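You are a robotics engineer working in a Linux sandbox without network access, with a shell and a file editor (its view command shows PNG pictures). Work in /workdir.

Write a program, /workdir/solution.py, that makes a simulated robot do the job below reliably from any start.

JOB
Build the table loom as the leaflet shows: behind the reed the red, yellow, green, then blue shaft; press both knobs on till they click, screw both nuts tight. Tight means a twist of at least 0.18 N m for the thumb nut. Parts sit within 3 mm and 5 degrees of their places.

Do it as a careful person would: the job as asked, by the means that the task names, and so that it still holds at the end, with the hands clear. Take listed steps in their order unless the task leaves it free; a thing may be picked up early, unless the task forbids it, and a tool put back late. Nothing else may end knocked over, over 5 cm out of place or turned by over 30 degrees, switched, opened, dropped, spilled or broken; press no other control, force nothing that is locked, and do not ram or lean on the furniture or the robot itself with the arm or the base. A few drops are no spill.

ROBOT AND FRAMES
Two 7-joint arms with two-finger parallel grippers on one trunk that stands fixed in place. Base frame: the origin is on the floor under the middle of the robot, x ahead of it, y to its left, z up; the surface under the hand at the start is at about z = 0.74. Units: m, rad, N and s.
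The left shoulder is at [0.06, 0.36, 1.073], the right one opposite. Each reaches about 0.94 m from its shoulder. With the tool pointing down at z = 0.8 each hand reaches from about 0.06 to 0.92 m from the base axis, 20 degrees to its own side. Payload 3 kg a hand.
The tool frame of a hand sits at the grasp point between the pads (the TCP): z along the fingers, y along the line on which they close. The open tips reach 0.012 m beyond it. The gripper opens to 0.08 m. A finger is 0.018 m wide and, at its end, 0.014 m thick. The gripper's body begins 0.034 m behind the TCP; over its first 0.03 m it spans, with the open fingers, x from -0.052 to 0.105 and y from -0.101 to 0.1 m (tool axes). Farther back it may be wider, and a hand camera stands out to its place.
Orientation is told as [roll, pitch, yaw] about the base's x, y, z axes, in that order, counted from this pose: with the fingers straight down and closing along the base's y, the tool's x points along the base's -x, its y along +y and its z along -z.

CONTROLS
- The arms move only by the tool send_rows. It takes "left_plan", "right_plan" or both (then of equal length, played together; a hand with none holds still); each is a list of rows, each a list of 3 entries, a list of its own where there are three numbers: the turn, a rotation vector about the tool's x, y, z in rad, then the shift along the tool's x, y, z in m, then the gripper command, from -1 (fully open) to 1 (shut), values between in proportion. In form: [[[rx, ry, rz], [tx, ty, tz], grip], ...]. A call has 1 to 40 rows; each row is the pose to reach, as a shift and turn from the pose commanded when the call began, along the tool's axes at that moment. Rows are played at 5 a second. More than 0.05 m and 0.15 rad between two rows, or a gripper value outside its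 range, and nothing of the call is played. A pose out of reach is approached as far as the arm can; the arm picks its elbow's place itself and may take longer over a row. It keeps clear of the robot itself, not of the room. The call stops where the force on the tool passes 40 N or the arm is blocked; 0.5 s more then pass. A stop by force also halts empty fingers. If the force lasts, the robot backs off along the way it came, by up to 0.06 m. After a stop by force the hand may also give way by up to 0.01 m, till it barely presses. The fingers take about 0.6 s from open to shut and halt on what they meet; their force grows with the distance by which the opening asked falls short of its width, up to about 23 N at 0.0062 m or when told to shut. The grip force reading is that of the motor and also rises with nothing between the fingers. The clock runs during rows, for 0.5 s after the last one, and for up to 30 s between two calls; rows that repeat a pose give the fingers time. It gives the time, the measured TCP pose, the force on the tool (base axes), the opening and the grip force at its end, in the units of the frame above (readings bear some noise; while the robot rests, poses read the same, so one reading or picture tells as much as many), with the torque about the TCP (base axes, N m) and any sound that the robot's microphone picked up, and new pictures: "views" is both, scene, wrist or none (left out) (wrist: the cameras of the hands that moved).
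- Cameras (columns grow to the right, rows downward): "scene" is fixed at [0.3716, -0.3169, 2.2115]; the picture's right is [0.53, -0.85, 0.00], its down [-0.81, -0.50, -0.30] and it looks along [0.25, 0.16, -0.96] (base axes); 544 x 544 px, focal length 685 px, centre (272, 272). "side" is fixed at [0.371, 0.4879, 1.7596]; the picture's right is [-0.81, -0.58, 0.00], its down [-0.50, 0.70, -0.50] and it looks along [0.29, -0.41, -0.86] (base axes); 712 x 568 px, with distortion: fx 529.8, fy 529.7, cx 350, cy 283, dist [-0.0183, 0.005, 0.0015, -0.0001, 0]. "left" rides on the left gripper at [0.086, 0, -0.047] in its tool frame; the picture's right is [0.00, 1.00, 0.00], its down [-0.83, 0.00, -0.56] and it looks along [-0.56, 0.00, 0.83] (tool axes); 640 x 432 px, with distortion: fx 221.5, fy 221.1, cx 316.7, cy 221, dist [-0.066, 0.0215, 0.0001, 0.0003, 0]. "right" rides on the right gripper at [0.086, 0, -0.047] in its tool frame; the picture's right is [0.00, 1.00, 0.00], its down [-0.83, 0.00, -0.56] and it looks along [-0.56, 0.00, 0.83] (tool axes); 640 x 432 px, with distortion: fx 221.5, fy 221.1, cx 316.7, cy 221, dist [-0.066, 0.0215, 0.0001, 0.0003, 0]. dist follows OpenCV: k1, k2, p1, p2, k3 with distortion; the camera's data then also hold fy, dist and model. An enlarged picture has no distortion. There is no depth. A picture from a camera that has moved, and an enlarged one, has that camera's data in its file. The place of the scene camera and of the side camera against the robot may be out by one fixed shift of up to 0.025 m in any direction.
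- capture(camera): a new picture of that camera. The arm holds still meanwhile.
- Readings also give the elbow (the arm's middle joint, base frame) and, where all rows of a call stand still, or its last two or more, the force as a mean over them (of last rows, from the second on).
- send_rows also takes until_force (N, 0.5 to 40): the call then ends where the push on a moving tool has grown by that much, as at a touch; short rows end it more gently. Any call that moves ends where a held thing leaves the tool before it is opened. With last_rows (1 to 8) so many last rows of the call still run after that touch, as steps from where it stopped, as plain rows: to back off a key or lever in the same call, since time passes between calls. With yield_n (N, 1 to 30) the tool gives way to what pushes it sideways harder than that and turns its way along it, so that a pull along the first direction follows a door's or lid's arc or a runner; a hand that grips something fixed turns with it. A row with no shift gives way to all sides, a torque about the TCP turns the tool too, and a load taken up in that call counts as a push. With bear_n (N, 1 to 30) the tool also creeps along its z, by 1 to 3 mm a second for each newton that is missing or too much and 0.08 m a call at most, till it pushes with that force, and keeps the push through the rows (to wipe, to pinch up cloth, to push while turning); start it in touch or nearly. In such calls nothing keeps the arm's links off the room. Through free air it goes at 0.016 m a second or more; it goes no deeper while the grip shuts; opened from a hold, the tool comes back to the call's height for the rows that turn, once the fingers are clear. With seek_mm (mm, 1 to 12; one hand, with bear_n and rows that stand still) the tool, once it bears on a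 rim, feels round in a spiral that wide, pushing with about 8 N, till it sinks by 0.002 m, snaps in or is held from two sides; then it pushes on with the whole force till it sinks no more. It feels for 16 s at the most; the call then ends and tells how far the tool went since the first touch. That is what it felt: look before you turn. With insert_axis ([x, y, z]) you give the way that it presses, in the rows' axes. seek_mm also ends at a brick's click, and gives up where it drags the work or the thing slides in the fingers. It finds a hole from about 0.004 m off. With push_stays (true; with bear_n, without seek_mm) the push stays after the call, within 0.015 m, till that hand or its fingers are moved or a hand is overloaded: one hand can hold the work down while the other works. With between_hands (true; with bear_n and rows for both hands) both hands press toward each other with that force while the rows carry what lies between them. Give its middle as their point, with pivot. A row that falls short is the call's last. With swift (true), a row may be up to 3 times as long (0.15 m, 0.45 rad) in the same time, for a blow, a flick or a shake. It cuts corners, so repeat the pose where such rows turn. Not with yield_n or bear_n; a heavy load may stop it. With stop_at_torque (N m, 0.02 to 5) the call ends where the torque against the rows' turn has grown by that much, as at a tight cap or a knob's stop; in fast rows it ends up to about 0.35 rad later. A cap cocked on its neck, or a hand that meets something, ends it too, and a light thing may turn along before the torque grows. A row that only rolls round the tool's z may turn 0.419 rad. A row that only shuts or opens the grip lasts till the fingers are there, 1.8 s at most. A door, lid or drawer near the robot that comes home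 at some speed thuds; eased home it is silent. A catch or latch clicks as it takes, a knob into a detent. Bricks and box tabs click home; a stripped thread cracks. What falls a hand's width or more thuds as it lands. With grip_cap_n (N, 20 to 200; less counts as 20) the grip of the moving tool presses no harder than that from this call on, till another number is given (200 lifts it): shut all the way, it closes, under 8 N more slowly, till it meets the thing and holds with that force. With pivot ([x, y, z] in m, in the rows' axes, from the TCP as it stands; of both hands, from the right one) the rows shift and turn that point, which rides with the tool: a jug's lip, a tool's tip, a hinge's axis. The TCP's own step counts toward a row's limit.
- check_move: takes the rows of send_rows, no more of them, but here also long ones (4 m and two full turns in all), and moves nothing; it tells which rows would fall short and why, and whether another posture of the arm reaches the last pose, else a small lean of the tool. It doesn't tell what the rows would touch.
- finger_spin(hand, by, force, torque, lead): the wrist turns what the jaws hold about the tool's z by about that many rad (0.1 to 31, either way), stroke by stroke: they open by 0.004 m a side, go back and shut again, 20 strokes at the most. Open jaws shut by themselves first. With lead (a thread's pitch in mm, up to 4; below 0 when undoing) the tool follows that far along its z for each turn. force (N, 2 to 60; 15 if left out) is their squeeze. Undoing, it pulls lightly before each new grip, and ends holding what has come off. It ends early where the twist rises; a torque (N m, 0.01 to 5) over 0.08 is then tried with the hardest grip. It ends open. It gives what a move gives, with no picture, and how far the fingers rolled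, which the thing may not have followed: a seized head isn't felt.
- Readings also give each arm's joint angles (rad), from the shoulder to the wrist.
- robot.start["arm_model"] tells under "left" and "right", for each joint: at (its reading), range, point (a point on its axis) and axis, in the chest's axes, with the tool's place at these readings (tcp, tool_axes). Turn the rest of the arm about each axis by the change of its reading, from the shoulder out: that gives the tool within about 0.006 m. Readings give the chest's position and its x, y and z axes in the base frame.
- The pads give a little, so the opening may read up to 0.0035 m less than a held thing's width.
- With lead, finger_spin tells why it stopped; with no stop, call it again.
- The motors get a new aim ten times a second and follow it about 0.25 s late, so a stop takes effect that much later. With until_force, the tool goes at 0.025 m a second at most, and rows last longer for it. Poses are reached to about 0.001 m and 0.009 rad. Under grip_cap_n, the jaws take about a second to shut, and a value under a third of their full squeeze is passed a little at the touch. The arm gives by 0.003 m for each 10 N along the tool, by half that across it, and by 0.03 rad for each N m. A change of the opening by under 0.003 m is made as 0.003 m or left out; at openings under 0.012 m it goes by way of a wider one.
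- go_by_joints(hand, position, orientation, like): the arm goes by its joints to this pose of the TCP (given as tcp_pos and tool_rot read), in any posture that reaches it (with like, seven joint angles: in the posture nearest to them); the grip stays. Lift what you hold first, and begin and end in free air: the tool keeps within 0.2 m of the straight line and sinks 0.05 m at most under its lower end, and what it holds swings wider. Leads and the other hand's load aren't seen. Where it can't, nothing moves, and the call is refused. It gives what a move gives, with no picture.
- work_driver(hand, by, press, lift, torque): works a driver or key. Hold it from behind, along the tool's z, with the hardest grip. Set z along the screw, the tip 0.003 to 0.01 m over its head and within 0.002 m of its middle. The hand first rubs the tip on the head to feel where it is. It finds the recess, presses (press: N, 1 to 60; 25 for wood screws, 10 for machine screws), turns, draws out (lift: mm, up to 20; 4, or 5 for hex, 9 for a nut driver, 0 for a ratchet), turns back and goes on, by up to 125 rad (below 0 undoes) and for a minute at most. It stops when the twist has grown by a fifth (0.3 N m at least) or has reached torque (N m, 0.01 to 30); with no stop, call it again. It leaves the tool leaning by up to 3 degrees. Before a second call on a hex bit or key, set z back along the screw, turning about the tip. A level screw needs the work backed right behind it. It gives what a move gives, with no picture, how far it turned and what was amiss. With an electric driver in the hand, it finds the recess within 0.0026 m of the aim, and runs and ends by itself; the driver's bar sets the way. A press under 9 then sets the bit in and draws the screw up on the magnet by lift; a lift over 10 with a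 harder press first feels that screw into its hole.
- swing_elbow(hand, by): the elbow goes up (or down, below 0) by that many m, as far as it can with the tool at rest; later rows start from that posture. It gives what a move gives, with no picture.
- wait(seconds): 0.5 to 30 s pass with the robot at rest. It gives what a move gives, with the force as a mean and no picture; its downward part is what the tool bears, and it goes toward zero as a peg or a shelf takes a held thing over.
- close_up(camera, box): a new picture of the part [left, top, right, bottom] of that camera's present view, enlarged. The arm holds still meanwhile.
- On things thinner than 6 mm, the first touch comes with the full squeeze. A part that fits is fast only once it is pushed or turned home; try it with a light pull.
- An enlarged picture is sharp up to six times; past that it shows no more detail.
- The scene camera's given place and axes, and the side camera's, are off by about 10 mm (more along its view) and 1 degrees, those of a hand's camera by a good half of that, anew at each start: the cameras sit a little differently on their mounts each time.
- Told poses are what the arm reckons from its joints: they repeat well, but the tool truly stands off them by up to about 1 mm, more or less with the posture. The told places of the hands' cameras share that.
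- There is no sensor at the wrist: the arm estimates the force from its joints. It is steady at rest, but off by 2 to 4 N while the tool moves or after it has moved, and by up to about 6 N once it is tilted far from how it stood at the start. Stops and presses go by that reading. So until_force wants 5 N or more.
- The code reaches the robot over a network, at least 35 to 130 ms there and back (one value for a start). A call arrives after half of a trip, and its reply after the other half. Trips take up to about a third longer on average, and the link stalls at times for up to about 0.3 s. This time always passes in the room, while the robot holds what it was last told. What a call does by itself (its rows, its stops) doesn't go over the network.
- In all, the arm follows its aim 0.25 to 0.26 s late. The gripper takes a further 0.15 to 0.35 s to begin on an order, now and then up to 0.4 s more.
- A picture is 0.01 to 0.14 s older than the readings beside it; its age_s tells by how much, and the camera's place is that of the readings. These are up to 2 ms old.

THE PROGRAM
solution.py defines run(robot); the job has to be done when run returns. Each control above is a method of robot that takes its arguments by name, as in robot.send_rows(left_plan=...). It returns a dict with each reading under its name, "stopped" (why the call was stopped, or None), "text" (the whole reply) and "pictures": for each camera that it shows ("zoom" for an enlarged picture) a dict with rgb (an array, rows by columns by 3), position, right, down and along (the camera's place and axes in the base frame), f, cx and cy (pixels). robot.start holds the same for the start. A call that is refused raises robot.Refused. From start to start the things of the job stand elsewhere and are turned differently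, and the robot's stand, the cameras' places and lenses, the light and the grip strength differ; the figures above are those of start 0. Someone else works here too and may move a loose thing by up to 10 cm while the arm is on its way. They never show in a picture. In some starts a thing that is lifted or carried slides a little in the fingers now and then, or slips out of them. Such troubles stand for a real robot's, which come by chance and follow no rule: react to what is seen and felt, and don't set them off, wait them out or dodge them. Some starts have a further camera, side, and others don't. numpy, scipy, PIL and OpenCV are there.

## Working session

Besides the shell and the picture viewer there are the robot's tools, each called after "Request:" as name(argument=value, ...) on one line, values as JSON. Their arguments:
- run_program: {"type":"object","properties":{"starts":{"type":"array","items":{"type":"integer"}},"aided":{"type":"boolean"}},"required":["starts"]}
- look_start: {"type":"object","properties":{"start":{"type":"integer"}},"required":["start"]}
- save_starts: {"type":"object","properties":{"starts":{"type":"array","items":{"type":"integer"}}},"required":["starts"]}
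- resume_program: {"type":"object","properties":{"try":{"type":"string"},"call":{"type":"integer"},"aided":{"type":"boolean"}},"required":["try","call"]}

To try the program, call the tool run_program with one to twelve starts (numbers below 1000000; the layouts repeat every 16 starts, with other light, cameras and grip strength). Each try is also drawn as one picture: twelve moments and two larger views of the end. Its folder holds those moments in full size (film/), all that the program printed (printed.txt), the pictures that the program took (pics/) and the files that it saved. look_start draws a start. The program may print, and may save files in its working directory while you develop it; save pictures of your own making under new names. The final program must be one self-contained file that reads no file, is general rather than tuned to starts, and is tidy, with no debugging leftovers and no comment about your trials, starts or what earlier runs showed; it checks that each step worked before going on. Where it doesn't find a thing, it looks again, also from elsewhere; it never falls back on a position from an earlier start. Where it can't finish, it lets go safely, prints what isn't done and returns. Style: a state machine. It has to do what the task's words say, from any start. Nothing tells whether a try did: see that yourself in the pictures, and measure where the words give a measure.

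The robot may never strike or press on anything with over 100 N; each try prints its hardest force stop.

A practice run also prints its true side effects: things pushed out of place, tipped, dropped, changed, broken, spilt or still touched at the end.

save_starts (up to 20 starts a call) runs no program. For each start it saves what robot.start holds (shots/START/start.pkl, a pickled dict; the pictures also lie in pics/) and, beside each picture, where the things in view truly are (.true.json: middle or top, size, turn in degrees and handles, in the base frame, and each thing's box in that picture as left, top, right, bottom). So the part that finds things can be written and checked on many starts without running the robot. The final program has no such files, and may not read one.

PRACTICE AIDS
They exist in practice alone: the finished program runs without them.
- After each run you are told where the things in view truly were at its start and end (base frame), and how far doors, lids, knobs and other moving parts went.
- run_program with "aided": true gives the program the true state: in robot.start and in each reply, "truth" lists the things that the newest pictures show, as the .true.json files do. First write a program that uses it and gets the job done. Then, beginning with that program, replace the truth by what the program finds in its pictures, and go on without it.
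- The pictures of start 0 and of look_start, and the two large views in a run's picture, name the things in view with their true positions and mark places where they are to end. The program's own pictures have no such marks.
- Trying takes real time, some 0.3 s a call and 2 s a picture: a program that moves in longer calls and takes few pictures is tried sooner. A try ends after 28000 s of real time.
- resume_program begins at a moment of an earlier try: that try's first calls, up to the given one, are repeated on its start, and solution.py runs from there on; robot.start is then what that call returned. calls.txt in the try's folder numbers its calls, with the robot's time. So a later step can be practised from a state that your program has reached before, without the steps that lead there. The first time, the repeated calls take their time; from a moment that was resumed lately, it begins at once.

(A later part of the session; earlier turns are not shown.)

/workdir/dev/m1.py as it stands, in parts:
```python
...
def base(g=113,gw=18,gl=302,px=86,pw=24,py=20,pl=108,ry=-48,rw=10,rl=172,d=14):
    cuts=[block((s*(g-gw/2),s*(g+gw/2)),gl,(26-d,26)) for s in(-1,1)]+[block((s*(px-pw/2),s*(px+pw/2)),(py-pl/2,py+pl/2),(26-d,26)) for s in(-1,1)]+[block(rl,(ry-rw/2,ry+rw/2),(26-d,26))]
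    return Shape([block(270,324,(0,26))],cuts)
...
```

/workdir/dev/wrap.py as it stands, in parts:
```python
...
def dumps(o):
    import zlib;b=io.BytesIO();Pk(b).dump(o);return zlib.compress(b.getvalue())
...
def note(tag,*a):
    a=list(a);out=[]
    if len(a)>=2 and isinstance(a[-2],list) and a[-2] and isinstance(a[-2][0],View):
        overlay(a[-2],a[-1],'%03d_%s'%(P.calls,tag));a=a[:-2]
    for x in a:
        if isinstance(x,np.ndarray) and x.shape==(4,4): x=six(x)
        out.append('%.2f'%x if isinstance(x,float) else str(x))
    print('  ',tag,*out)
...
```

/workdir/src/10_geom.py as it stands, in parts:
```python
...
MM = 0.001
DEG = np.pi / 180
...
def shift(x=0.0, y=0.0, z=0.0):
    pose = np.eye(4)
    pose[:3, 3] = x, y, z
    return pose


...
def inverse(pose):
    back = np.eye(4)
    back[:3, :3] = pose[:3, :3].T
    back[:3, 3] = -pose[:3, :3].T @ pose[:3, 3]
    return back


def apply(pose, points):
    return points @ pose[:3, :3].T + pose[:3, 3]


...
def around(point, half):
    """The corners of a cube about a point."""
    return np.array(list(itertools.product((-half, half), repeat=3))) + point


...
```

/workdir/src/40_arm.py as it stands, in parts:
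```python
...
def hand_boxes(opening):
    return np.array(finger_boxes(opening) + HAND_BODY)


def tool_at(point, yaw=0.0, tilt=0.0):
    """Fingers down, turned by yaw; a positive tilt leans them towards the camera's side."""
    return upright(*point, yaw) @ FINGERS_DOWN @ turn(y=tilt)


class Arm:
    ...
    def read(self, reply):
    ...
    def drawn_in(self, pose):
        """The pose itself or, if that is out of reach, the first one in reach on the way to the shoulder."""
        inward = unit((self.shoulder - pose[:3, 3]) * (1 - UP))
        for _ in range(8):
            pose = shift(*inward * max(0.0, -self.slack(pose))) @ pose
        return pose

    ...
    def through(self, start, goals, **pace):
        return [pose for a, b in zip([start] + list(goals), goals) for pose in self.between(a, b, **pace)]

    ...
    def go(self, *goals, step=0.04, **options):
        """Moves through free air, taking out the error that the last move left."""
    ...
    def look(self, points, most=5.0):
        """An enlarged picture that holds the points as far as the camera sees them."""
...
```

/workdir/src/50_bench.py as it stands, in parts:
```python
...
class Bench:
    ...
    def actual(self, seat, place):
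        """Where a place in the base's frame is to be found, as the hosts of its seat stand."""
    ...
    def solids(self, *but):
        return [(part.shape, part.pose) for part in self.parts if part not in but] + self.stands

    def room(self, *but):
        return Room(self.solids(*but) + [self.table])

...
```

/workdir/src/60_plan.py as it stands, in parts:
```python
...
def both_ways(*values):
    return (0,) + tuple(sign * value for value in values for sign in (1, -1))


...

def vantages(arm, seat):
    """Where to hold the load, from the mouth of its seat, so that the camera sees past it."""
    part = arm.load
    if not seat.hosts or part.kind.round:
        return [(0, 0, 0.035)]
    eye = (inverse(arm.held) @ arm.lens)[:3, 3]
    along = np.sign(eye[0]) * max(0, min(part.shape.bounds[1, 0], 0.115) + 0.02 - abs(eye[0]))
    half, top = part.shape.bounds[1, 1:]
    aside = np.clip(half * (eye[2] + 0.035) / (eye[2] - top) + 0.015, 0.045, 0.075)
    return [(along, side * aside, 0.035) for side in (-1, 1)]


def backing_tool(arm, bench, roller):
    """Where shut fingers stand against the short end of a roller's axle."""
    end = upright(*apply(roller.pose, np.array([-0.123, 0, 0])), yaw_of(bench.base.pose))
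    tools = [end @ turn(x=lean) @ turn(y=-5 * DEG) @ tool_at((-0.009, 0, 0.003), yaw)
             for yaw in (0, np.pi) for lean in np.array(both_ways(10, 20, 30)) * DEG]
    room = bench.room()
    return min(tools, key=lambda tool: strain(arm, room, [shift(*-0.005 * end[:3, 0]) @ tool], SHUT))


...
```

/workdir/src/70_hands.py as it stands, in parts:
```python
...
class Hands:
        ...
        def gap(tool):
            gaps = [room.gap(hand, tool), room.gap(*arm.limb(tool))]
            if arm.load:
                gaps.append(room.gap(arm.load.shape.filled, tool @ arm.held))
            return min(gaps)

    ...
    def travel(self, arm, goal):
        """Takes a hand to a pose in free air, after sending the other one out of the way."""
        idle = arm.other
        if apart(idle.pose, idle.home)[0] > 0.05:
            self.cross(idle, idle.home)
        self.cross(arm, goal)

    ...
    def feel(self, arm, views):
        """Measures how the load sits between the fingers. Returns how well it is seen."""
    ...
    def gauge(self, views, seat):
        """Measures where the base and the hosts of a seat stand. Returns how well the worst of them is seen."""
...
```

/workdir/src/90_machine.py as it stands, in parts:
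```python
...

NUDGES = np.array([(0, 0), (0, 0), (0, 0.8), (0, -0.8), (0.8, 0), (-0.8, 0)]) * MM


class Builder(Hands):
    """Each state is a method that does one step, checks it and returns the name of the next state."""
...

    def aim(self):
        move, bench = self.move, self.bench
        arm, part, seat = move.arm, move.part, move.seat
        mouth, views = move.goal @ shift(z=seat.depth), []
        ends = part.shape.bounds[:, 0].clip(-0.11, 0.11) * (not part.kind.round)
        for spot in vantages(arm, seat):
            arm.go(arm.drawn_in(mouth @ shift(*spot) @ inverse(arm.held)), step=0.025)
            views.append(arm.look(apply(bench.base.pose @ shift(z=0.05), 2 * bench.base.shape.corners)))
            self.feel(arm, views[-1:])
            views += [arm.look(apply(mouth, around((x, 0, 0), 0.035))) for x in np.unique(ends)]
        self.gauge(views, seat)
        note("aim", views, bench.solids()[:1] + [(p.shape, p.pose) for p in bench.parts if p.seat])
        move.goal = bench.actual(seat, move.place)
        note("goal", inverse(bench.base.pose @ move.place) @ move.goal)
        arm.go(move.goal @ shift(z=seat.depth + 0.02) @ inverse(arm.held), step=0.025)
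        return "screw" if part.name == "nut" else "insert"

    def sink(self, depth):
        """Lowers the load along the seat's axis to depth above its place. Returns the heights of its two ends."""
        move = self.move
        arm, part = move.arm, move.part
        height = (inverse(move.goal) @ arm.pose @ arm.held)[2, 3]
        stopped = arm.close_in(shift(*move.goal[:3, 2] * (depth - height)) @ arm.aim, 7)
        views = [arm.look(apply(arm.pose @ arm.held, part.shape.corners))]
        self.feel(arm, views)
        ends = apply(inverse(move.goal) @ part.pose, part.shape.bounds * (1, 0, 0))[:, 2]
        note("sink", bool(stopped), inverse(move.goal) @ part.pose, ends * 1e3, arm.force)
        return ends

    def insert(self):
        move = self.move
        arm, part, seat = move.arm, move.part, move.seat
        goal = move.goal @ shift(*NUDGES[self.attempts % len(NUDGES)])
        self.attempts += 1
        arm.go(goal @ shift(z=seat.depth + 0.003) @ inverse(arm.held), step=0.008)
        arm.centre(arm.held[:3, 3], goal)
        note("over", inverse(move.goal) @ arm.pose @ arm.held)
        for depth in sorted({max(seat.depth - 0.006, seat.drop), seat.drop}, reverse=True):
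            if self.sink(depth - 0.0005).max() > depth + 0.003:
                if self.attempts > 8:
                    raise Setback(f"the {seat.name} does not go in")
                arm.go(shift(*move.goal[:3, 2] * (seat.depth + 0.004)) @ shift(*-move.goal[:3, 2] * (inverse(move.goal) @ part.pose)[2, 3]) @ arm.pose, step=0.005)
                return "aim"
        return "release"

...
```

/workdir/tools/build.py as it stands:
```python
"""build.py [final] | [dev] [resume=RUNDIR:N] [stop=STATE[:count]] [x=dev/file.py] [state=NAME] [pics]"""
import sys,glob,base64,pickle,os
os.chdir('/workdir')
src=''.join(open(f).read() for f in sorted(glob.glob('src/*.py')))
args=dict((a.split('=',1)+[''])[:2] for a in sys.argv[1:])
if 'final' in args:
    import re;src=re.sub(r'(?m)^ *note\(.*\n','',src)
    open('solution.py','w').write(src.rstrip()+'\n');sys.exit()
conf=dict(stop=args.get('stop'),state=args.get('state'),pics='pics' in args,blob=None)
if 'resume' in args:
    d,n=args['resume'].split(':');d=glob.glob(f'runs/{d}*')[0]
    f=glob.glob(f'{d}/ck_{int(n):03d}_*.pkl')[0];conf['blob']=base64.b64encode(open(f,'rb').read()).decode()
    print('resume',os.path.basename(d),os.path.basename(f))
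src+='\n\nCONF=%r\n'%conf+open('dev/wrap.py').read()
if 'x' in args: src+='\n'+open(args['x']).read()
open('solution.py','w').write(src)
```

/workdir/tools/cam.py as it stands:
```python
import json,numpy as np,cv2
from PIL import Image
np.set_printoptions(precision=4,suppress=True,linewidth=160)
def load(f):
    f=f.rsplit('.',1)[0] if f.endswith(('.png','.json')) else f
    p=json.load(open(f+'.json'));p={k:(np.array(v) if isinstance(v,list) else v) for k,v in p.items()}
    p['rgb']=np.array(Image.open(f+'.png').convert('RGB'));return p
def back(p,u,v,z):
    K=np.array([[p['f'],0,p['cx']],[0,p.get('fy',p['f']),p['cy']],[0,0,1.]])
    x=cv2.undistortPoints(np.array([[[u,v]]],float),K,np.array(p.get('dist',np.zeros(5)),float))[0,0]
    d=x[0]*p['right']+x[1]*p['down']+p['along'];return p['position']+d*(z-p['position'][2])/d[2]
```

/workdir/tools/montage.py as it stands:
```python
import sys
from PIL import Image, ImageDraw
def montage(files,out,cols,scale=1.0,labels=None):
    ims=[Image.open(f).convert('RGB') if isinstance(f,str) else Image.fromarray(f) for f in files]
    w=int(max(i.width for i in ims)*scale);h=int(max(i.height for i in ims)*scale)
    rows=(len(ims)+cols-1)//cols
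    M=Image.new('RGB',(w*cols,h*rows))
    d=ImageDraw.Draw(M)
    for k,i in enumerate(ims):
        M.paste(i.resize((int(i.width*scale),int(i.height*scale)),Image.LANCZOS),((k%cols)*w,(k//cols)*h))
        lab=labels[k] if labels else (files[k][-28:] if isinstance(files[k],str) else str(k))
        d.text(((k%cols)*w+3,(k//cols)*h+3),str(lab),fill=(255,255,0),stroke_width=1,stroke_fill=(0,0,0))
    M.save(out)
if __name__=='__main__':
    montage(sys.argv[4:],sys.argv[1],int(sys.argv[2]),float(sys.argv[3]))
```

View /workdir/runs/029_start1/ov_344_sight.jpg

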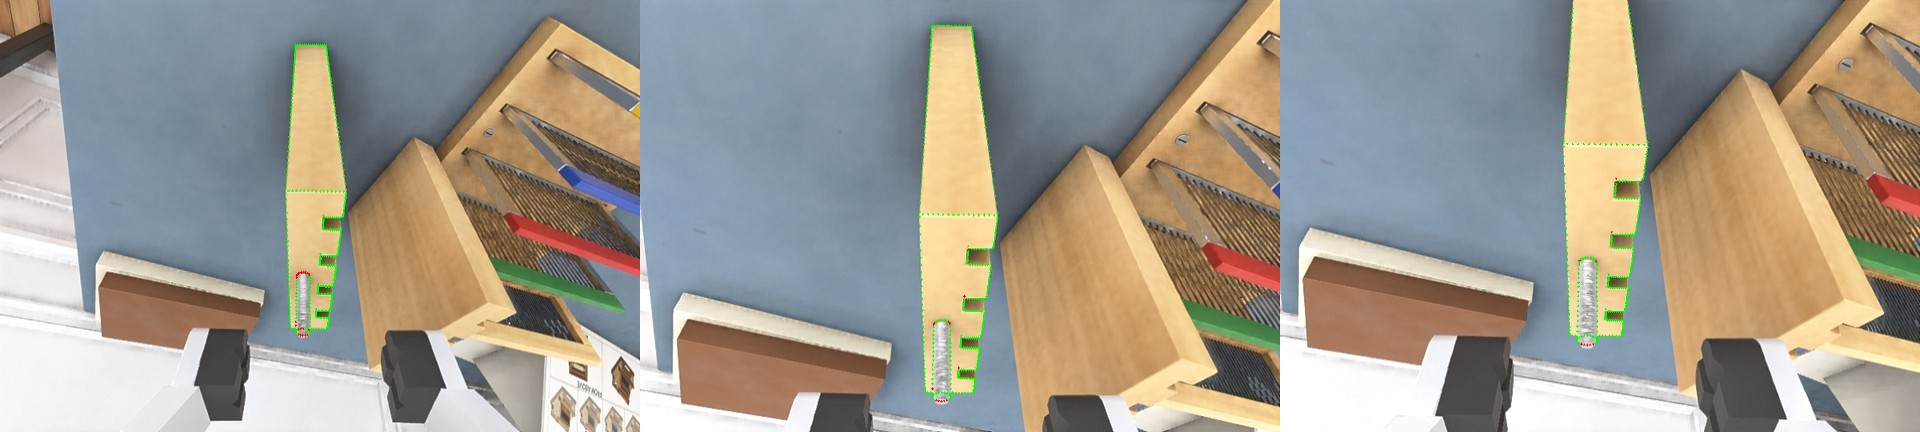

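```bash
cd /workdir && python3 - <<'E'
import re
p='src/60_plan.py';s=open(p).read()
a=s.index('def vantages(');b=s.index('def backing_tool')
s=s[:a]+'''def vantages(arm, room, mouth):
    """Poses of the tool on one level: over the mouth of a seat, then where the camera sees past the load."""
    part, spots = arm.load, [(0, 0)]
    if not part.kind.round:
        eye = (inverse(arm.held) @ arm.lens)[:3, 3]
        along = np.sign(eye[0]) * (min(part.shape.bounds[1, 0], 0.115) + 0.02 - abs(eye[0]))
        half, top = part.shape.bounds[1, 1:]
        aside = np.clip(half * (eye[2] + 0.035) / (eye[2] - top) + 0.015, 0.045, 0.075)
        spots += [(along, side * aside) for side in (-1, 1)]
    hand = hand_boxes(arm.width)
    for level in np.arange(0.035, 0.2, 0.015):
        tools = [arm.drawn_in(mouth @ shift(*spot, level) @ inverse(arm.held)) for spot in spots]
        way = arm.through(tools[0], tools[1:] + tools[:1], step=0.015)
        if all(min(room.gap(hand, tool), room.gap(part.shape.filled, tool @ arm.held)) > 0.012 for tool in way):
            break
    return tools


'''+s[b:]
open(p,'w').write(s)
p='src/90_machine.py';s=open(p).read()
s=s.replace('''NUDGES = np.array([(0, 0), (0, 0), (0, 0.8), (0, -0.8), (0.8, 0), (-0.8, 0)]) * MM
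''','''NUDGES = MM * np.array([(0, 0)] + sorted(itertools.product(both_ways(1.2, 2.4, 3.6), both_ways(0.8, 1.6)),
                                         key=lambda nudge: np.hypot(nudge[0], 2 * nudge[1])))
''')
a=s.index('    def aim(self)');b=s.index('    def sink')
s=s[:a]+'''    def aim(self):
        move, bench = self.move, self.bench
        arm, part, seat = move.arm, move.part, move.seat
        mouth, views = move.goal @ shift(z=seat.depth), []
        ends = part.shape.bounds[:, 0].clip(-0.11, 0.11) * (not part.kind.round)
        over, *aside = vantages(arm, bench.room(part), mouth)
        arm.go(over, step=0.025)
        for tool in aside or [over]:
            arm.go(tool, step=0.025)
            views.append(arm.look(apply(bench.base.pose @ shift(z=0.05), 2 * bench.base.shape.corners)))
            self.feel(arm, views[-1:])
            views += [arm.look(apply(mouth, around((x, 0, 0), 0.035))) for x in np.unique(ends)]
        self.gauge(views, seat)
        note("aim", views, bench.solids()[:1] + [(p.shape, p.pose) for p in bench.parts if p.seat])
        move.goal = bench.actual(seat, move.place)
        note("goal", inverse(bench.base.pose @ move.place) @ move.goal)
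        arm.go(over, move.goal @ shift(z=seat.depth + 0.02) @ inverse(arm.held), step=0.025)
        return "screw" if part.name == "nut" else "insert"

'''+s[b:]
s=s.replace('''                if self.attempts > 8:''','''                if self.attempts == len(NUDGES):''')
s=s.replace('''step=0.005)
                return "aim"''','''step=0.005)
                return "aim" if self.attempts % 4 == 1 else "insert"''')
s=s.replace("NUDGES[self.attempts % len(NUDGES)]","NUDGES[self.attempts]")
open(p,'w').write(s)
E
python3 tools/build.py resume=029:84 stop=sight:3
```

```text
resume 029_start1 ck_084_aim_call351.pkl
```

Request:
resume_program(try="029_start1", call=351)

```text
start 1: the program ran to its end; ended at 626 s after 86 calls; force stops 0; side effects: none; picture: runs/030_start1/film.png
truly, at the start (base frame, m): loom base middle [0.784, -0.063, 0.753], turned -92.0 degrees; loom side middle [0.788, 0.372, 0.79], turned -92.0 degrees; breast beam middle [0.839, 0.122, 0.753], turned -175.0 degrees; castle post middle [0.906, -0.457, 0.837], turned -95.0 degrees; loom side middle [0.737, 0.483, 0.79], turned -85.0 degrees; breast beam middle [0.759, 0.174, 0.753], turned 4.0 degrees; castle post middle [0.867, -0.557, 0.837], turned -68.0 degrees; cloth roller middle [0.588, -0.373, 0.761], turned 0.0 degrees; warp roller middle [0.662, -0.373, 0.761], turned 180.0 degrees; red heddle shaft middle [0.84, -0.34, 0.797], turned -90.0 degrees; yellow heddle shaft middle [0.756, -0.34, 0.797], turned -90.0 degrees; green heddle shaft middle [0.882, -0.34, 0.797], turned -90.0 degrees; blue heddle shaft middle [0.798, -0.34, 0.797], turned -90.0 degrees; loom reed middle [0.924, -0.34, 0.812], turned -90.0 degrees; reed cap middle [0.813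, 0.244, 0.752], turned -2.0 degrees; castle top middle [0.83, 0.307, 0.748], turned -4.0 degrees
truly, at the end (base frame, m): loom base middle [0.616, -0.061, 0.752], turned -88.0 degrees; loom side middle [0.612, 0.053, 0.799], turned -88.0 degrees; breast beam middle [0.484, -0.065, 0.845], turned 92.0 degrees; castle post middle [0.632, -0.147, 0.846], turned -89.0 degrees; loom side middle [0.619, -0.173, 0.799], turned -88.0 degrees; breast beam middle [0.747, -0.056, 0.847], turned -88.0 degrees; castle post middle [0.627, 0.026, 0.846], turned 92.0 degrees; cloth roller middle [0.524, -0.073, 0.817], turned 1.0 degrees; warp roller middle [0.708, -0.067, 0.819], turned -178.0 degrees; red heddle shaft middle [0.593, -0.062, 0.851], turned -88.0 degrees; yellow heddle shaft middle [0.756, -0.34, 0.797], turned -90.0 degrees; green heddle shaft middle [0.882, -0.34, 0.797], turned -90.0 degrees; blue heddle shaft middle [0.798, -0.34, 0.797], turned -90.0 degrees; loom reed middle [0.924, -0.34, 0.812], turned -90.0 degrees; reed cap middle [0.813, 0.244, 0.752], turned -2.0 degrees; castle top middle [0.83, 0.307, 0.748], turned -4.0 degrees
[84] aim c351 t0 
   held 0.86 [-1.1 -0.3 -0.3 -0.2  6.2 -0.4]
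   held 0.86 [-0.7 -0.5  0.5  0.1  3.3 -0.2]
   base 0.89 [-0.   0.3 -1.   3.8 -2.   5.1]
   aim
   goal [0. 0. 0. 0. 0. 0.]
[85] insert c361 t539 
   over [-0.3  0.2 19.3  1.3 -0.9 -1.4]
   held 0.93 [ 0.3  0.3 -0.1  0.1 -0.3 -0.3]
   sink False [ 0.2 -0.3  9.   1.4 -1.3 -1.7] [8.9 9.1] [-1.4 -0.1 -1.2]
   held 0.91 [ 0.   0.5 -0.5  0.5  0.4 -0.7]
   sink False [ 0.4 -0.3 -0.2 -0.1 -1.8 -2.7] [-0.3 -0.1] [-1.6 -0.3 -0.9]
[86] release c370 t546 
   seated 0.95 [ 0.2 -0.1 -0.7 -3.5  4.3 -1. ]
[87] choose c375 t549 
[88] sight c375 t549 right post r
   sight 0.87 [ 0.8  0.4 -1.1  0.2 -2.8 -1.7]
[89] take c380 t558 
   take 22.00 [-0.4  0.   0.5  0.2 -3.6  0.5]
[90] carry c383 t564 
   carry 22.00
[91] aim c385 t571 
   held 0.93 [-1.6  0.3  1.4  0.7  8.7 -1.3]
   held 0.92 [-0.  -0.3 -0.2 -0.7  0.3 -0. ]
   base 0.93 [-0.  -0.2  0.9 -2.9  3.2 -2.2]
   aim
   goal [0. 0. 0. 0. 0. 0.]
[92] insert c395 t579 
   over [ 0.  -0.2 19.5 -0.7 -1.  -4.2]
   held 0.91 [ 0.2  0.  -0.3  0.2 -1.5 -0.7]
   sink False [ 0.5 -0.1  9.4 -0.5 -4.5 -4.9] [9.2 9.7] [ 0.5 -0.8 -1.5]
   held 0.89 [ 0.2  0.   0.2  0.4 -1.3 -0.8]
   sink False [ 0.3  0.1  0.  -1.9 -3.8 -5.3] [-0.2  0.2] [ 1.2 -1.2 -1.4]
[93] release c401 t584 
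   seated 0.94 [  0.6  -0.3  -1.7  -1.1 -10.1  -3.7]
[94] choose c406 t588 
[95] sight c406 t588 red shaft r
   sight 1.00 [-0.8  0.7 -0.4  0.8  0.2  1.3]
[96] take c410 t593 
   take 5.90 [-0.   0.9 -0.7 -9.3 -2.1  0.6]
[97] carry c413 t598 
   carry 5.60
[98] aim c415 t605 
   held 0.70 [ 0.   0.1 -0.1  1.8  2.3  0.1]
   held 0.68 [-0.5  0.  -0.3  1.4  2.   0.7]
   base 0.92 [ 0.2  0.2 -0.4  2.  -1.3  2.4]
   host 0.90 [-0.3 -0.3 -1.5 -3.6  4.7 -0.9]
   host 0.85 [-0.9 -0.2 -1.1  0.6 -1.8 -5.7]
   aim
   goal [-0.2  0.9 -1.4 -0.   0.  -4.3]
[99] insert c425 t612 
   over [ -0.3  -0.4 117.3   5.3  -5.3   5. ]
   held 0.83 [ 0.2  0.1 -0.1  1.1  0.5  1. ]
   sink False [  0.1  -0.2 106.6   6.4  -4.8   6. ] [106.2 107. ] [-0.7 -0.1 -0.3]
   held 0.91 [-0.1 -0.1 -0.1 -0.3  1.  -1.8]
   sink False [-0.1  0.3  0.2  6.1 -3.9  4.2] [-0.2  0.5] [-0.9 -0.8  0.2]
[100] release c432 t622 
   seated 0.82 [ 0.3  0.1  0.8 -2.9 -6.  -0.2]
[101] choose c437 t625 
STOP at 102 sight call 437
```

```bash
cd /workdir && python3 tools/build.py resume=030:102 stop=screw
```

```text
resume 030_start1 ck_102_sight_call437.pkl
```

Request:
resume_program(try="030_start1", call=437)

```text
start 1: the program ran to its end; ended at 842 s after 179 calls; force stops 0; side effects: loom nut0 is still touched; picture: runs/031_start1/film.png
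truly, at the start (base frame, m): loom base middle [0.784, -0.063, 0.753], turned -92.0 degrees; loom side middle [0.788, 0.372, 0.79], turned -92.0 degrees; breast beam middle [0.839, 0.122, 0.753], turned -175.0 degrees; castle post middle [0.906, -0.457, 0.837], turned -95.0 degrees; loom side middle [0.737, 0.483, 0.79], turned -85.0 degrees; breast beam middle [0.759, 0.174, 0.753], turned 4.0 degrees; castle post middle [0.867, -0.557, 0.837], turned -68.0 degrees; cloth roller middle [0.588, -0.373, 0.761], turned 0.0 degrees; warp roller middle [0.662, -0.373, 0.761], turned 180.0 degrees; red heddle shaft middle [0.84, -0.34, 0.797], turned -90.0 degrees; yellow heddle shaft middle [0.756, -0.34, 0.797], turned -90.0 degrees; green heddle shaft middle [0.882, -0.34, 0.797], turned -90.0 degrees; blue heddle shaft middle [0.798, -0.34, 0.797], turned -90.0 degrees; loom reed middle [0.924, -0.34, 0.812], turned -90.0 degrees; reed cap middle [0.813, 0.244, 0.752], turned -2.0 degrees; castle top middle [0.83, 0.307, 0.748], turned -4.0 degrees
truly, at the end (base frame, m): loom base middle [0.616, -0.061, 0.752], turned -88.0 degrees; loom side middle [0.612, 0.053, 0.799], turned -88.0 degrees; breast beam middle [0.484, -0.065, 0.845], turned 92.0 degrees; castle post middle [0.632, -0.147, 0.846], turned -88.0 degrees; loom side middle [0.619, -0.173, 0.799], turned -88.0 degrees; breast beam middle [0.747, -0.056, 0.847], turned -88.0 degrees; castle post middle [0.627, 0.027, 0.846], turned 92.0 degrees; cloth roller middle [0.523, -0.073, 0.817], turned 1.0 degrees; warp roller middle [0.708, -0.067, 0.819], turned -178.0 degrees; red heddle shaft middle [0.593, -0.062, 0.851], turned -89.0 degrees; yellow heddle shaft middle [0.617, -0.061, 0.851],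 turned -89.0 degrees; green heddle shaft middle [0.641, -0.061, 0.852], turned -89.0 degrees; blue heddle shaft middle [0.665, -0.06, 0.852], turned -89.0 degrees; loom reed middle [0.924, -0.34, 0.812], turned -90.0 degrees; reed cap middle [0.813, 0.244, 0.752], turned -2.0 degrees; castle top middle [0.629, -0.059, 0.922], turned -88.0 degrees
]
   held 0.93 [ 0.   0.1 -0.   0.1  0.7  0.4]
   sink False [ -0.1  -0.2 107.8  -1.9  -4.3   0.3] [107.4 108.1] [ 0.1 -0.9 -0.5]
   held 0.94 [ 4.5  0.1  0.2  0.4 -7.4  0.2]
   sink False [  4.8  -0.1  -0.7  -1.5 -11.7   0.5] [-1.7  0.3] [-0.6 -0.2 -0.1]
[123] release c542 t752 
   seated 0.92 [ 0.7 -0.1  1.8  1.4 -7.   4. ]
[124] choose c547 t756 
[125] sight c547 t756 castle top l
   sight 0.97 [ 0.6  0.  -0.4  0.   0.5 -0.6]
[126] take c552 t765 
   take 43.70 [-0.9  0.1 -0.5 -2.1  2.1 -1.5]
[127] carry c555 t771 
   carry 43.70
[128] aim c558 t778 
   held 0.98 [ 0.2 -0.  -0.9 -0.1 -1.3 -0.8]
   held 0.98 [-0.1  0.1  0.1  0.  -3.2 -0.7]
   base 0.81 [-0.1  2.2  1.8 -3.  -0.5 -0.7]
   host 0.50 [ 0.   0.6  0.5 12.9  2.1 -2.1]
   host 0.57 [ -0.9   1.   -0.1 -17.9  -4.   -1.6]
   aim
   goal [-3.2 -1.   0.2 -0.  -0.  -7. ]
[129] insert c568 t786 
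   over [-0.1  0.2 30.6 -0.3  6.   3.5]
   held 0.98 [ 0.2 -0.4 -2.9 -0.2 -3.3  0.2]
   sink True [ 0.7  0.3 26.5  3.5 -2.3  2.4] [26.2 26.7] [ 0.3  1.6 -1.5]
[130] aim c572 t790 
   held 0.99 [-0.1  0.1 -0.2  0.1 -0.6 -0.9]
   held 0.99 [-0.1 -0.2 -0.1 -0.1  0.2  0.1]
   base 0.82 [-0.1 -1.8 -1.4 -0.2 -0.8  1. ]
   host 0.59 [ 0.4  0.6  0.2  7.3  4.1 -2.5]
   host 0.65 [-0.9  0.4 -0.2 -7.2 -6.9 -3.7]
   aim
   goal [-1.3 -1.7  0.   0.   0.  -6. ]
[131] insert c583 t800 
   over [ 0.3 -0.3 31.  -1.3  3.2 -1.4]
   held 0.87 [-2.1  0.   0.6  0.1 44.9 -0.1]
   sink False [-1.9  0.1 23.3 -2.2 53.1 -1.7] [28.9 17.7] [1.  0.4 0.5]
[132] insert c587 t804 
   over [ 1.5  0.4 31.6  3.8 -0.9  4.5]
   held 0.89 [ 0.2  0.1  0.   0.1 -2.9 -0.9]
   sink True [ 2.2  0.4 28.   3.9 -3.8  3.6] [27.6 28.4] [-0.4  1.  -0.7]
[133] insert c591 t808 
   over [-1.5 -0.5 30.8  3.9 -3.8  3.6]
   held 0.88 [ 0.1 -0.  -0.2 -0.  -1.   0.1]
   sink False [-0.8 -0.4 22.1  3.9 -4.7  3.7] [21.6 22.6] [ 0.  -1.2 -1.9]
   held 0.95 [ 0.1  0.2  0.1  0.2 -0.6 -0.6]
   sink False [-1.  -0.2 -0.7  4.  -3.4  3.1] [-1.  -0.3] [ 0.5  0.6 -0.4]
[134] release c597 t813 
   seated 0.99 [ 0.3 -0.3 -0.9  5.   0.   3.1]
[135] choose c602 t816 
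[136] sight c602 t816 right nut r
   sight 0.85 [ 0.6  0.2  0.2 -0.  -0.   0. ]
[137] take c606 t828 
   take 24.80 [-0.8 -0.5 -0.1  0.  -7.   1.6]
[138] carry c609 t832 
   carry 24.80
[139] aim c611 t838 
   held 0.89 [  3.1   0.1  -2.7   0.  -47.6   0. ]
   base 0.96 [ 0.6 -0.5  0.1  2.3  0.1  1. ]
   host 0.87 [-0.6  0.1 -1.1  2.1 -5.1  0.9]
   aim
   goal [-1.5  0.6 -1.1 -0.8 -5.5  0.9]
STOP at 140 screw call 616
```

```bash
cd /workdir && head -75 runs/031_start1/printed.txt | cut -c1-160; ls runs/031_start1/ov*
```

```text
[102] sight c437 t0 yellow shaft r
   sight 0.94 [ 2.   0.  -0.7  1.5  0.2 -0.1]
[103] take c441 t629 
   take 5.60 [-0.2  0.3 -0.3  1.7 -3.1  2.3]
[104] carry c444 t634 
   carry 5.60
[105] aim c446 t640 
   held 0.74 [-0.4 -0.  -0.2  1.1  2.3  1.8]
   held 0.67 [-0.4 -0.2 -0.2  0.3  2.3  1.3]
   base 0.84 [ 0.3  0.1 -0.4 -2.2  0.6 -2.4]
   host 0.86 [ 0.4 -0.4 -0.9 -1.9  4.8  2.4]
   host 0.86 [-0.8  0.2 -0.6 -0.5 -3.  -2.7]
   aim
   goal [ 0.1  1.3 -0.8 -0.  -0.  -1. ]
[106] insert c456 t648 
   over [ -0.1  -0.  117.    4.2  -2.6   2.5]
   held 0.86 [ 0.   0.3  0.   0.7  0.2 -0.6]
   sink False [  0.1   0.2 107.4   4.9  -2.3   2. ] [107.2 107.6] [ 0.7 -1.2  0.3]
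   held 0.76 [-0.   0.1 -0.   0.3  0.3 -0.3]
   sink False [ 0.2  0.4 -0.5  5.2 -2.   1.7] [-0.6 -0.3] [-0.6 -0.6 -0.1]
[107] release c465 t659 
   seated 0.94 [ 0.6  0.1  1.  -5.4 -7.2 -1.4]
[108] choose c470 t662 
[109] sight c470 t662 green shaft r
   sight 0.96 [-0.3  0.1 -0.8 -1.8 -0.2  0.3]
[110] take c474 t666 
   take 6.60 [  0.4   1.5  -0.2 -14.1  -0.1  -1.5]
[111] carry c477 t672 
   carry 5.60
[112] aim c479 t679 
   held 0.73 [ 0.4 -0.5 -0.1 -0.8  0.5 -1.2]
   held 0.80 [ 0.2 -0.3 -0.1 -0.7  0.5  0.7]
   base 0.89 [ 0.1 -0.3 -0.2  0.4  0.1  0.9]
   host 0.90 [-0.3 -0.4 -0.8 -2.3  6.9  0.1]
   host 0.87 [-0.6  0.1 -0.4 -0.5 -3.1 -1. ]
   aim
   goal [ 0.1  1.  -0.6  0.   0.  -2. ]
[113] insert c489 t686 
   over [  0.1  -0.5 116.9   3.8   0.9   2.9]
   held 0.81 [ 0.   0.3 -0.   1.5  1.4  1.4]
   sink False [ -0.6   0.3 107.3   5.3   2.2   4.3] [107.4 107.1] [ 1.1 -0.7 -0.2]
   held 0.87 [ 2.9 -0.1  1.9 -0.3 13.  -0.1]
   sink False [ 3.2 -0.1  1.8  4.  15.3  4.3] [3.1 0.5] [-0.7 -1.2  0.8]
[114] aim c498 t703 
   held 0.86 [-3.   0.  -1.2 -0.3 -8.  -1.6]
   held 0.78 [-0.2 -0.1 -0.1 -1.   0.6 -0.1]
   base 0.88 [-0.3  0.   0.3  0.2  0.9 -0.6]
   host 0.86 [ 0.  -0.4 -1.1 -1.4  5.3 -3.6]
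   host 0.87 [-0.6 -0.  -0.9 -1.8 -3.3 -2.4]
   aim
   goal [ 0.2  1.  -0.9  0.  -0.  -1.7]
[115] insert c508 t710 
   over [ -0.5   0.4 116.6   1.    6.7  -1.2]
   held 0.87 [-0.  -0.  -0.2  0.6 -0.1  1.1]
   sink False [ -0.9   0.3 107.4   1.5   6.6  -2.1] [107.9 106.8] [-0.3 -0.5  0.2]
   held 0.84 [ 0.  -0.  -0.1  0.  -0.   0. ]
   sink False [-1.2 -0.2  0.3  1.6  4.6 -0.1] [ 0.6 -0.1] [0.7 0.6 1.4]
[116] release c513 t718 
   seated 0.80 [-0.2 -0.4  0.4 -5.9 -6.2 -2. ]
[117] choose c518 t722 
[118] sight c518 t722 blue shaft r
   sight 0.88 [ 0.3  0.8 -0.8  1.4 -0.3  0.5]
[119] take c522 t725 
   take 5.60 [-0.6  0.   0.4 -1.7 -4.8  4.9]
[120] carry c525 t731 
   carry 5.60
[121] aim c527 t737 
   held 0.75 [-0.3 -0.2 -0.1  0.2  1.  -1. ]
   held 0.81 [-1.3 -0.2 -0.3 -0.3  9.5  0.8]
   base 0.91 [ 0.1  0.3 -0.   0.6 -0.4 -0.6]
   host 0.89 [-0.  -0.6 -1.1 -2.6  5.8 -1.5]
   host 0.89 [-0.5 -0.  -0.6 -1.  -4.2 -4.4]
   aim
   goal [ 0.   1.1 -0.7 -0.   0.  -1.5]
[122] insert c537 t744 
runs/031_start1/ov_441_sight.jpg
runs/031_start1/ov_455_aim.jpg
runs/031_start1/ov_470_seated.jpg
runs/031_start1/ov_474_sight.jpg
runs/031_start1/ov_488_aim.jpg
runs/031_start1/ov_507_aim.jpg
runs/031_start1/ov_518_seated.jpg
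runs/031_start1/ov_522_sight.jpg
runs/031_start1/ov_536_aim.jpg
runs/031_start1/ov_547_seated.jpg
runs/031_start1/ov_552_sight.jpg
runs/031_start1/ov_567_aim.jpg
runs/031_start1/ov_582_aim.jpg
runs/031_start1/ov_602_seated.jpg
runs/031_start1/ov_606_sight.jpg
runs/031_start1/ov_615_aim.jpg
```

View /workdir/runs/031_start1/ov_567_aim.jpg

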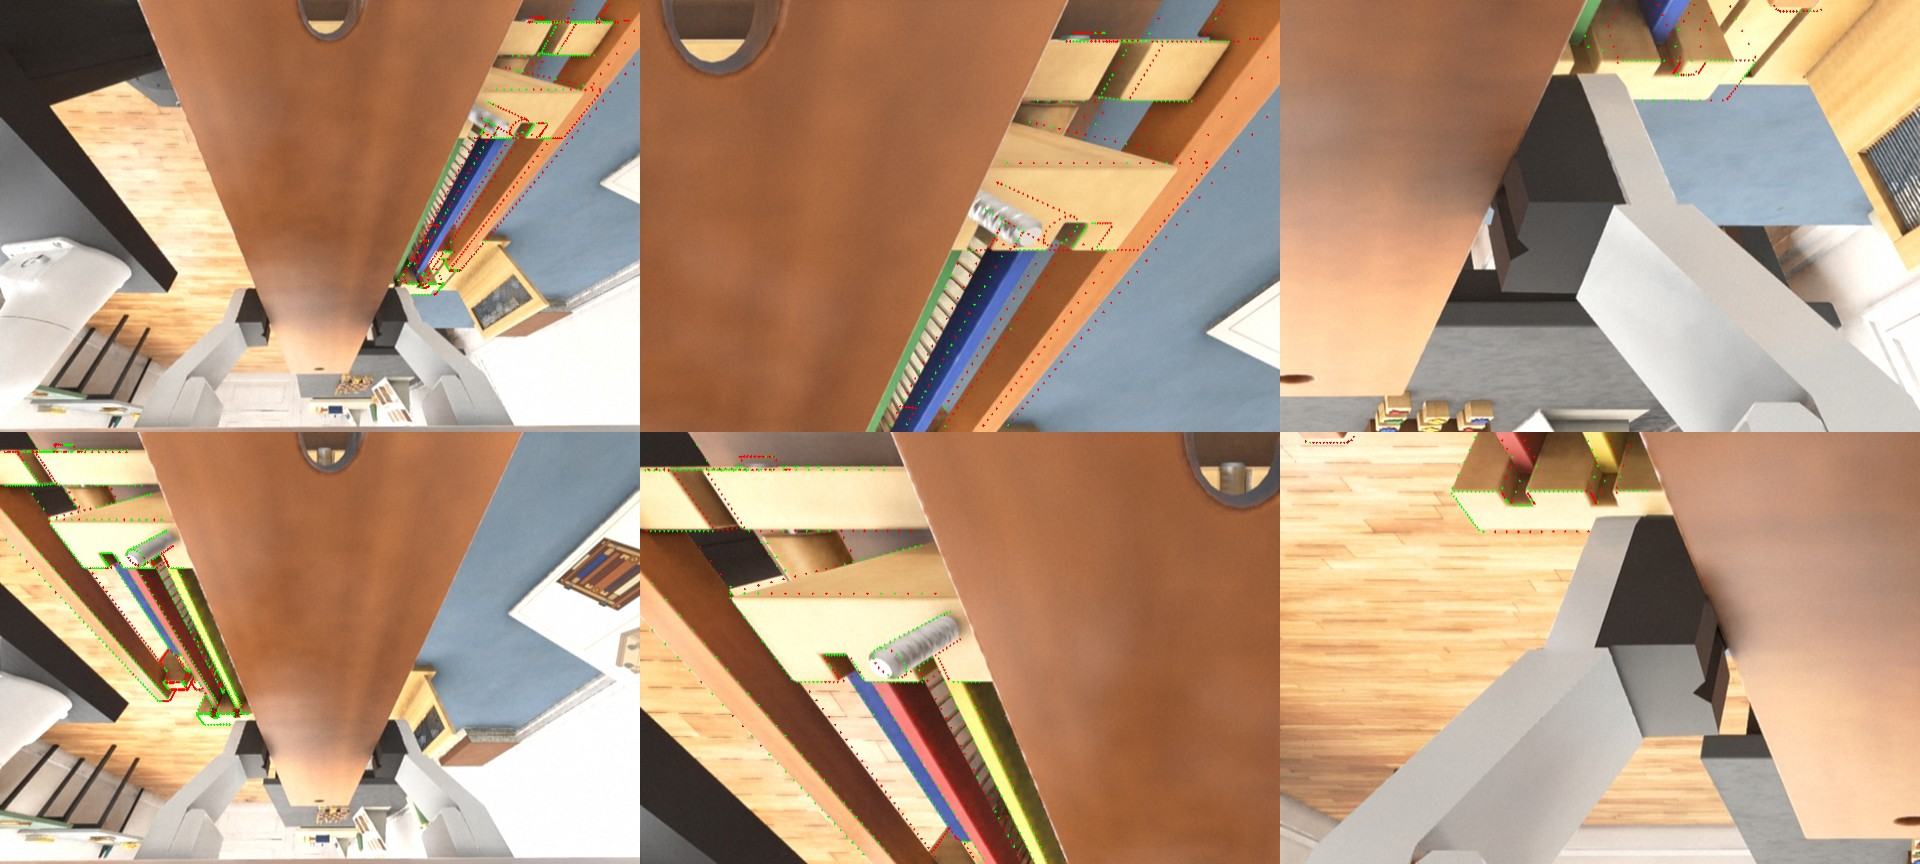

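View /workdir/runs/031_start1/ov_615_aim.jpg

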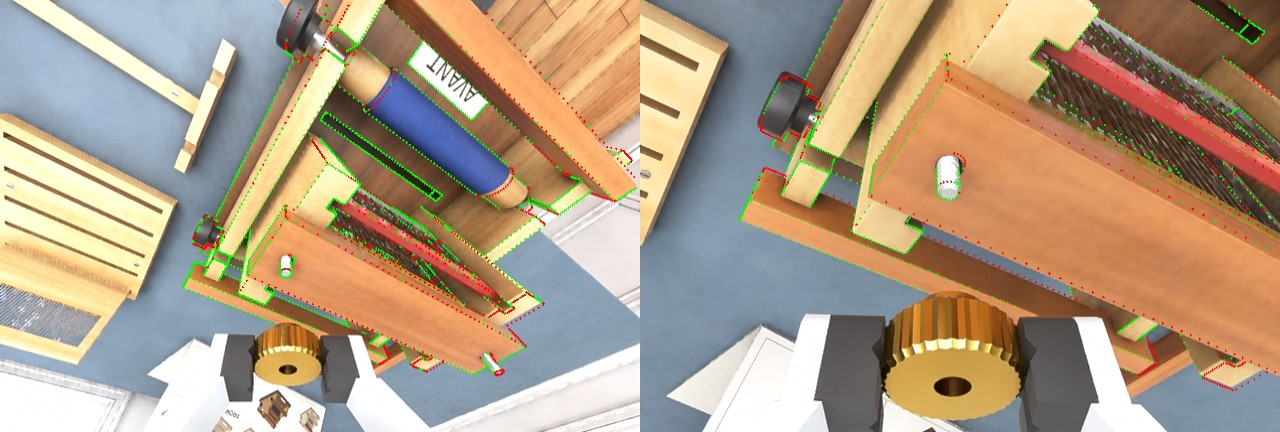

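```bash
cd /workdir && cat > dev/x4.py <<'E'
def choose(self):
    b=self.bench; base=b.base.pose; out=[]
    c=base[:3,3]
    for arm in self.arms:
        s=arm.sign
        for (dx,dy,z,yaw,tilt) in [(-0.06,0,1.03,90,0),(0.09,0,1.03,90,0),(0.015,0,1.15,90,0),(-0.06,0,1.03,-90,0),(0.09,0,1.03,-90,0),(0,0,1.05,0,0),(0,0.1,1.05,0,0),(0,-0.1,1.05,0,0),(0,0,1.2,0,20),(0,0,1.05,-175,0),(0,0,1.05,-175,25),(0,0.05,1.05,-45,-15),(0,0.05,1.05,-130,15)]:
            try: self.travel(arm, arm.drawn_in(tool_at((c[0]+dx,c[1]+dy*s,z),yaw*s*DEG,tilt*DEG)))
            except Setback as e: print(e); continue
            v=arm.look(apply(base@shift(z=0.08), 1.1*b.base.shape.corners))
            r=P.last
            out.append((arm.name,(dx,dy,z,yaw,tilt),v,arm.pose,r.get(arm.name+'_joint angles')))
    open('cal.pkl','wb').write(dumps((self,out)))
    return 'done'
Builder.choose=choose
E
python3 tools/build.py resume=031:124 x=dev/x4.py; cat tools/dv.py
```

```text
resume 031_start1 ck_124_choose_call547.pkl
import sys,glob,pickle,json
sys.path.insert(0,'/workdir/tools')
from cam import load
from montage import montage
from PIL import Image
import numpy as np
np.set_printoptions(precision=4,suppress=True,linewidth=170)
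def source(upto=99):
    return ''.join(open(f).read() for f in sorted(glob.glob('/workdir/src/*.py')) if int(f.split('/')[-1][:2])<=upto)
def draw(sight,local,img=None,k=2):
    import cv2
    v=sight.view
    if img is None: img=cv2.resize(v.rgb.astype(np.uint8),None,fx=k,fy=k,interpolation=cv2.INTER_CUBIC)
    if not sight.count: return img
    px=v.pixel(sight.points@local[:3,:3].T+local[:3,3]);ok=sight.agreement(local)
    for p,o in zip(px,ok): cv2.circle(img,tuple(int(round(a*16)) for a in ((p+0.5)*k-0.5)),16,(0,255,0) if o else (255,0,0),-1,shift=4)
    return img
SETS=[16,33,50,67,84,101,118,135,152,169,186,203,220,237,254,271]
def survey(s): return pickle.load(open(glob.glob(f'/workdir/runs/01[12]_start{s}/survey.pkl')[0],'rb'))
def truth(s):
    """list of (kind, colour, x,y,z,yaw) in my frames"""
    out={}
    for f in glob.glob(f'/workdir/shots/{s}/pics/*.true.json')+glob.glob(f'/workdir/shots/{s%16}/pics/*.true.json'):
        for t in json.load(open(f))['things']: out[(t['name'],round(t['centre'][0],2),round(t['centre'][1],2))]=t
    res=[]
    for t in out.values():
        n=t['name'];x,y,z=t['centre'];a=t['yaw'];z0=0.74
        k={'loom base':'base','loom side':'side','breast beam':'beam','castle post':'post','cloth roller':'cloth','warp roller':'warp','loom reed':'reed','reed cap':'cap','castle top':'top'}.get(n,n.split()[0])
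        if k in('side','post'): a+=90
        if k in('cloth','warp'): a=-90;y+=0.0095;z0=0.761
        if k in('red','yellow','green','blue','reed'): z0=0.745
        if not any(r[0]==k and abs(r[1]-x)+abs(r[2]-y)<0.02 for r in res): res.append((k,x,y,z0,np.radians(a)))
    return res
```

Request:
resume_program(try="031_start1", call=547)

```text
start 1: the program ran to its end; ended at 855 s after 58 calls; force stops 0; side effects: none; picture: runs/032_start1/film.png
truly, at the start (base frame, m): loom base middle [0.784, -0.063, 0.753], turned -92.0 degrees; loom side middle [0.788, 0.372, 0.79], turned -92.0 degrees; breast beam middle [0.839, 0.122, 0.753], turned -175.0 degrees; castle post middle [0.906, -0.457, 0.837], turned -95.0 degrees; loom side middle [0.737, 0.483, 0.79], turned -85.0 degrees; breast beam middle [0.759, 0.174, 0.753], turned 4.0 degrees; castle post middle [0.867, -0.557, 0.837], turned -68.0 degrees; cloth roller middle [0.588, -0.373, 0.761], turned 0.0 degrees; warp roller middle [0.662, -0.373, 0.761], turned 180.0 degrees; red heddle shaft middle [0.84, -0.34, 0.797], turned -90.0 degrees; yellow heddle shaft middle [0.756, -0.34, 0.797], turned -90.0 degrees; green heddle shaft middle [0.882, -0.34, 0.797], turned -90.0 degrees; blue heddle shaft middle [0.798, -0.34, 0.797], turned -90.0 degrees; loom reed middle [0.924, -0.34, 0.812], turned -90.0 degrees; reed cap middle [0.813, 0.244, 0.752], turned -2.0 degrees; castle top middle [0.83, 0.307, 0.748], turned -4.0 degrees
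truly, at the end (base frame, m): loom base middle [0.616, -0.061, 0.752], turned -88.0 degrees; loom side middle [0.612, 0.053, 0.799], turned -88.0 degrees; breast beam middle [0.484, -0.065, 0.845], turned 92.0 degrees; castle post middle [0.632, -0.147, 0.846], turned -88.0 degrees; loom side middle [0.619, -0.173, 0.799], turned -88.0 degrees; breast beam middle [0.747, -0.056, 0.847], turned -88.0 degrees; castle post middle [0.627, 0.026, 0.846], turned 92.0 degrees; cloth roller middle [0.523, -0.073, 0.817], turned 1.0 degrees; warp roller middle [0.708, -0.067, 0.819], turned -178.0 degrees; red heddle shaft middle [0.593, -0.061, 0.851], turned -89.0 degrees; yellow heddle shaft middle [0.617, -0.06, 0.851], turned -89.0 degrees; green heddle shaft middle [0.641, -0.055, 0.861], turned -90.0 degrees; blue heddle shaft middle [0.798, -0.34, 0.797], turned -90.0 degrees; loom reed middle [0.924, -0.34, 0.812], turned -90.0 degrees; reed cap middle [0.813, 0.244, 0.752], turned -2.0 degrees; castle top middle [0.83, 0.307, 0.748], turned -4.0 degrees
[124] choose c547 t0 
the right hand did not get to its place: out of reach
```

```bash
cd /workdir && wc -l runs/03[012]_start1/calls.txt; sed -n '435,440p;490,500p;545,549p' runs/031_start1/calls.txt; tail -2 runs/031_start1/calls.txt; echo; sed -n '435,440p;490,500p;545,551p' runs/032_start1/calls.txt; tail -2 runs/032_start1/calls.txt; grep -n "TEXT" runs/031_start1/printed.txt | head
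```

```text
  437 runs/030_start1/calls.txt
  616 runs/031_start1/calls.txt
  605 runs/032_start1/calls.txt
 1658 total
435 625.1 s close_up
436 625.3 s close_up
437 625.4 s close_up
438 628.7 s send_rows
439 628.8 s close_up
440 629.0 s close_up
490 687.7 s send_rows
491 688.5 s send_rows
492 689.3 s send_rows
493 690.2 s send_rows
494 691.4 s send_rows
495 691.5 s close_up
496 696.9 s send_rows
497 697.0 s close_up
498 702.7 s send_rows
499 703.9 s send_rows
500 705.1 s send_rows
545 755.8 s close_up
546 755.9 s close_up
547 756.0 s close_up
548 760.6 s send_rows
549 764.8 s send_rows
615 840.8 s close_up
616 842.4 s send_rows

435 625.1 s close_up
436 625.3 s close_up
437 625.4 s close_up
438 628.7 s send_rows
439 628.8 s close_up
440 629.0 s close_up
490 687.7 s send_rows
491 688.5 s send_rows
492 689.3 s send_rows
493 690.2 s send_rows
494 691.4 s send_rows
495 691.5 s close_up
496 696.9 s send_rows
497 697.0 s close_up
498 702.7 s send_rows
499 703.9 s send_rows
500 705.1 s send_rows
545 752.0 s close_up
546 752.1 s close_up
547 752.3 s close_up
548 756.3 s send_rows
549 758.1 s send_rows
550 762.6 s send_rows
551 762.7 s close_up
604 855.1 s send_rows
605 855.2 s close_up
```

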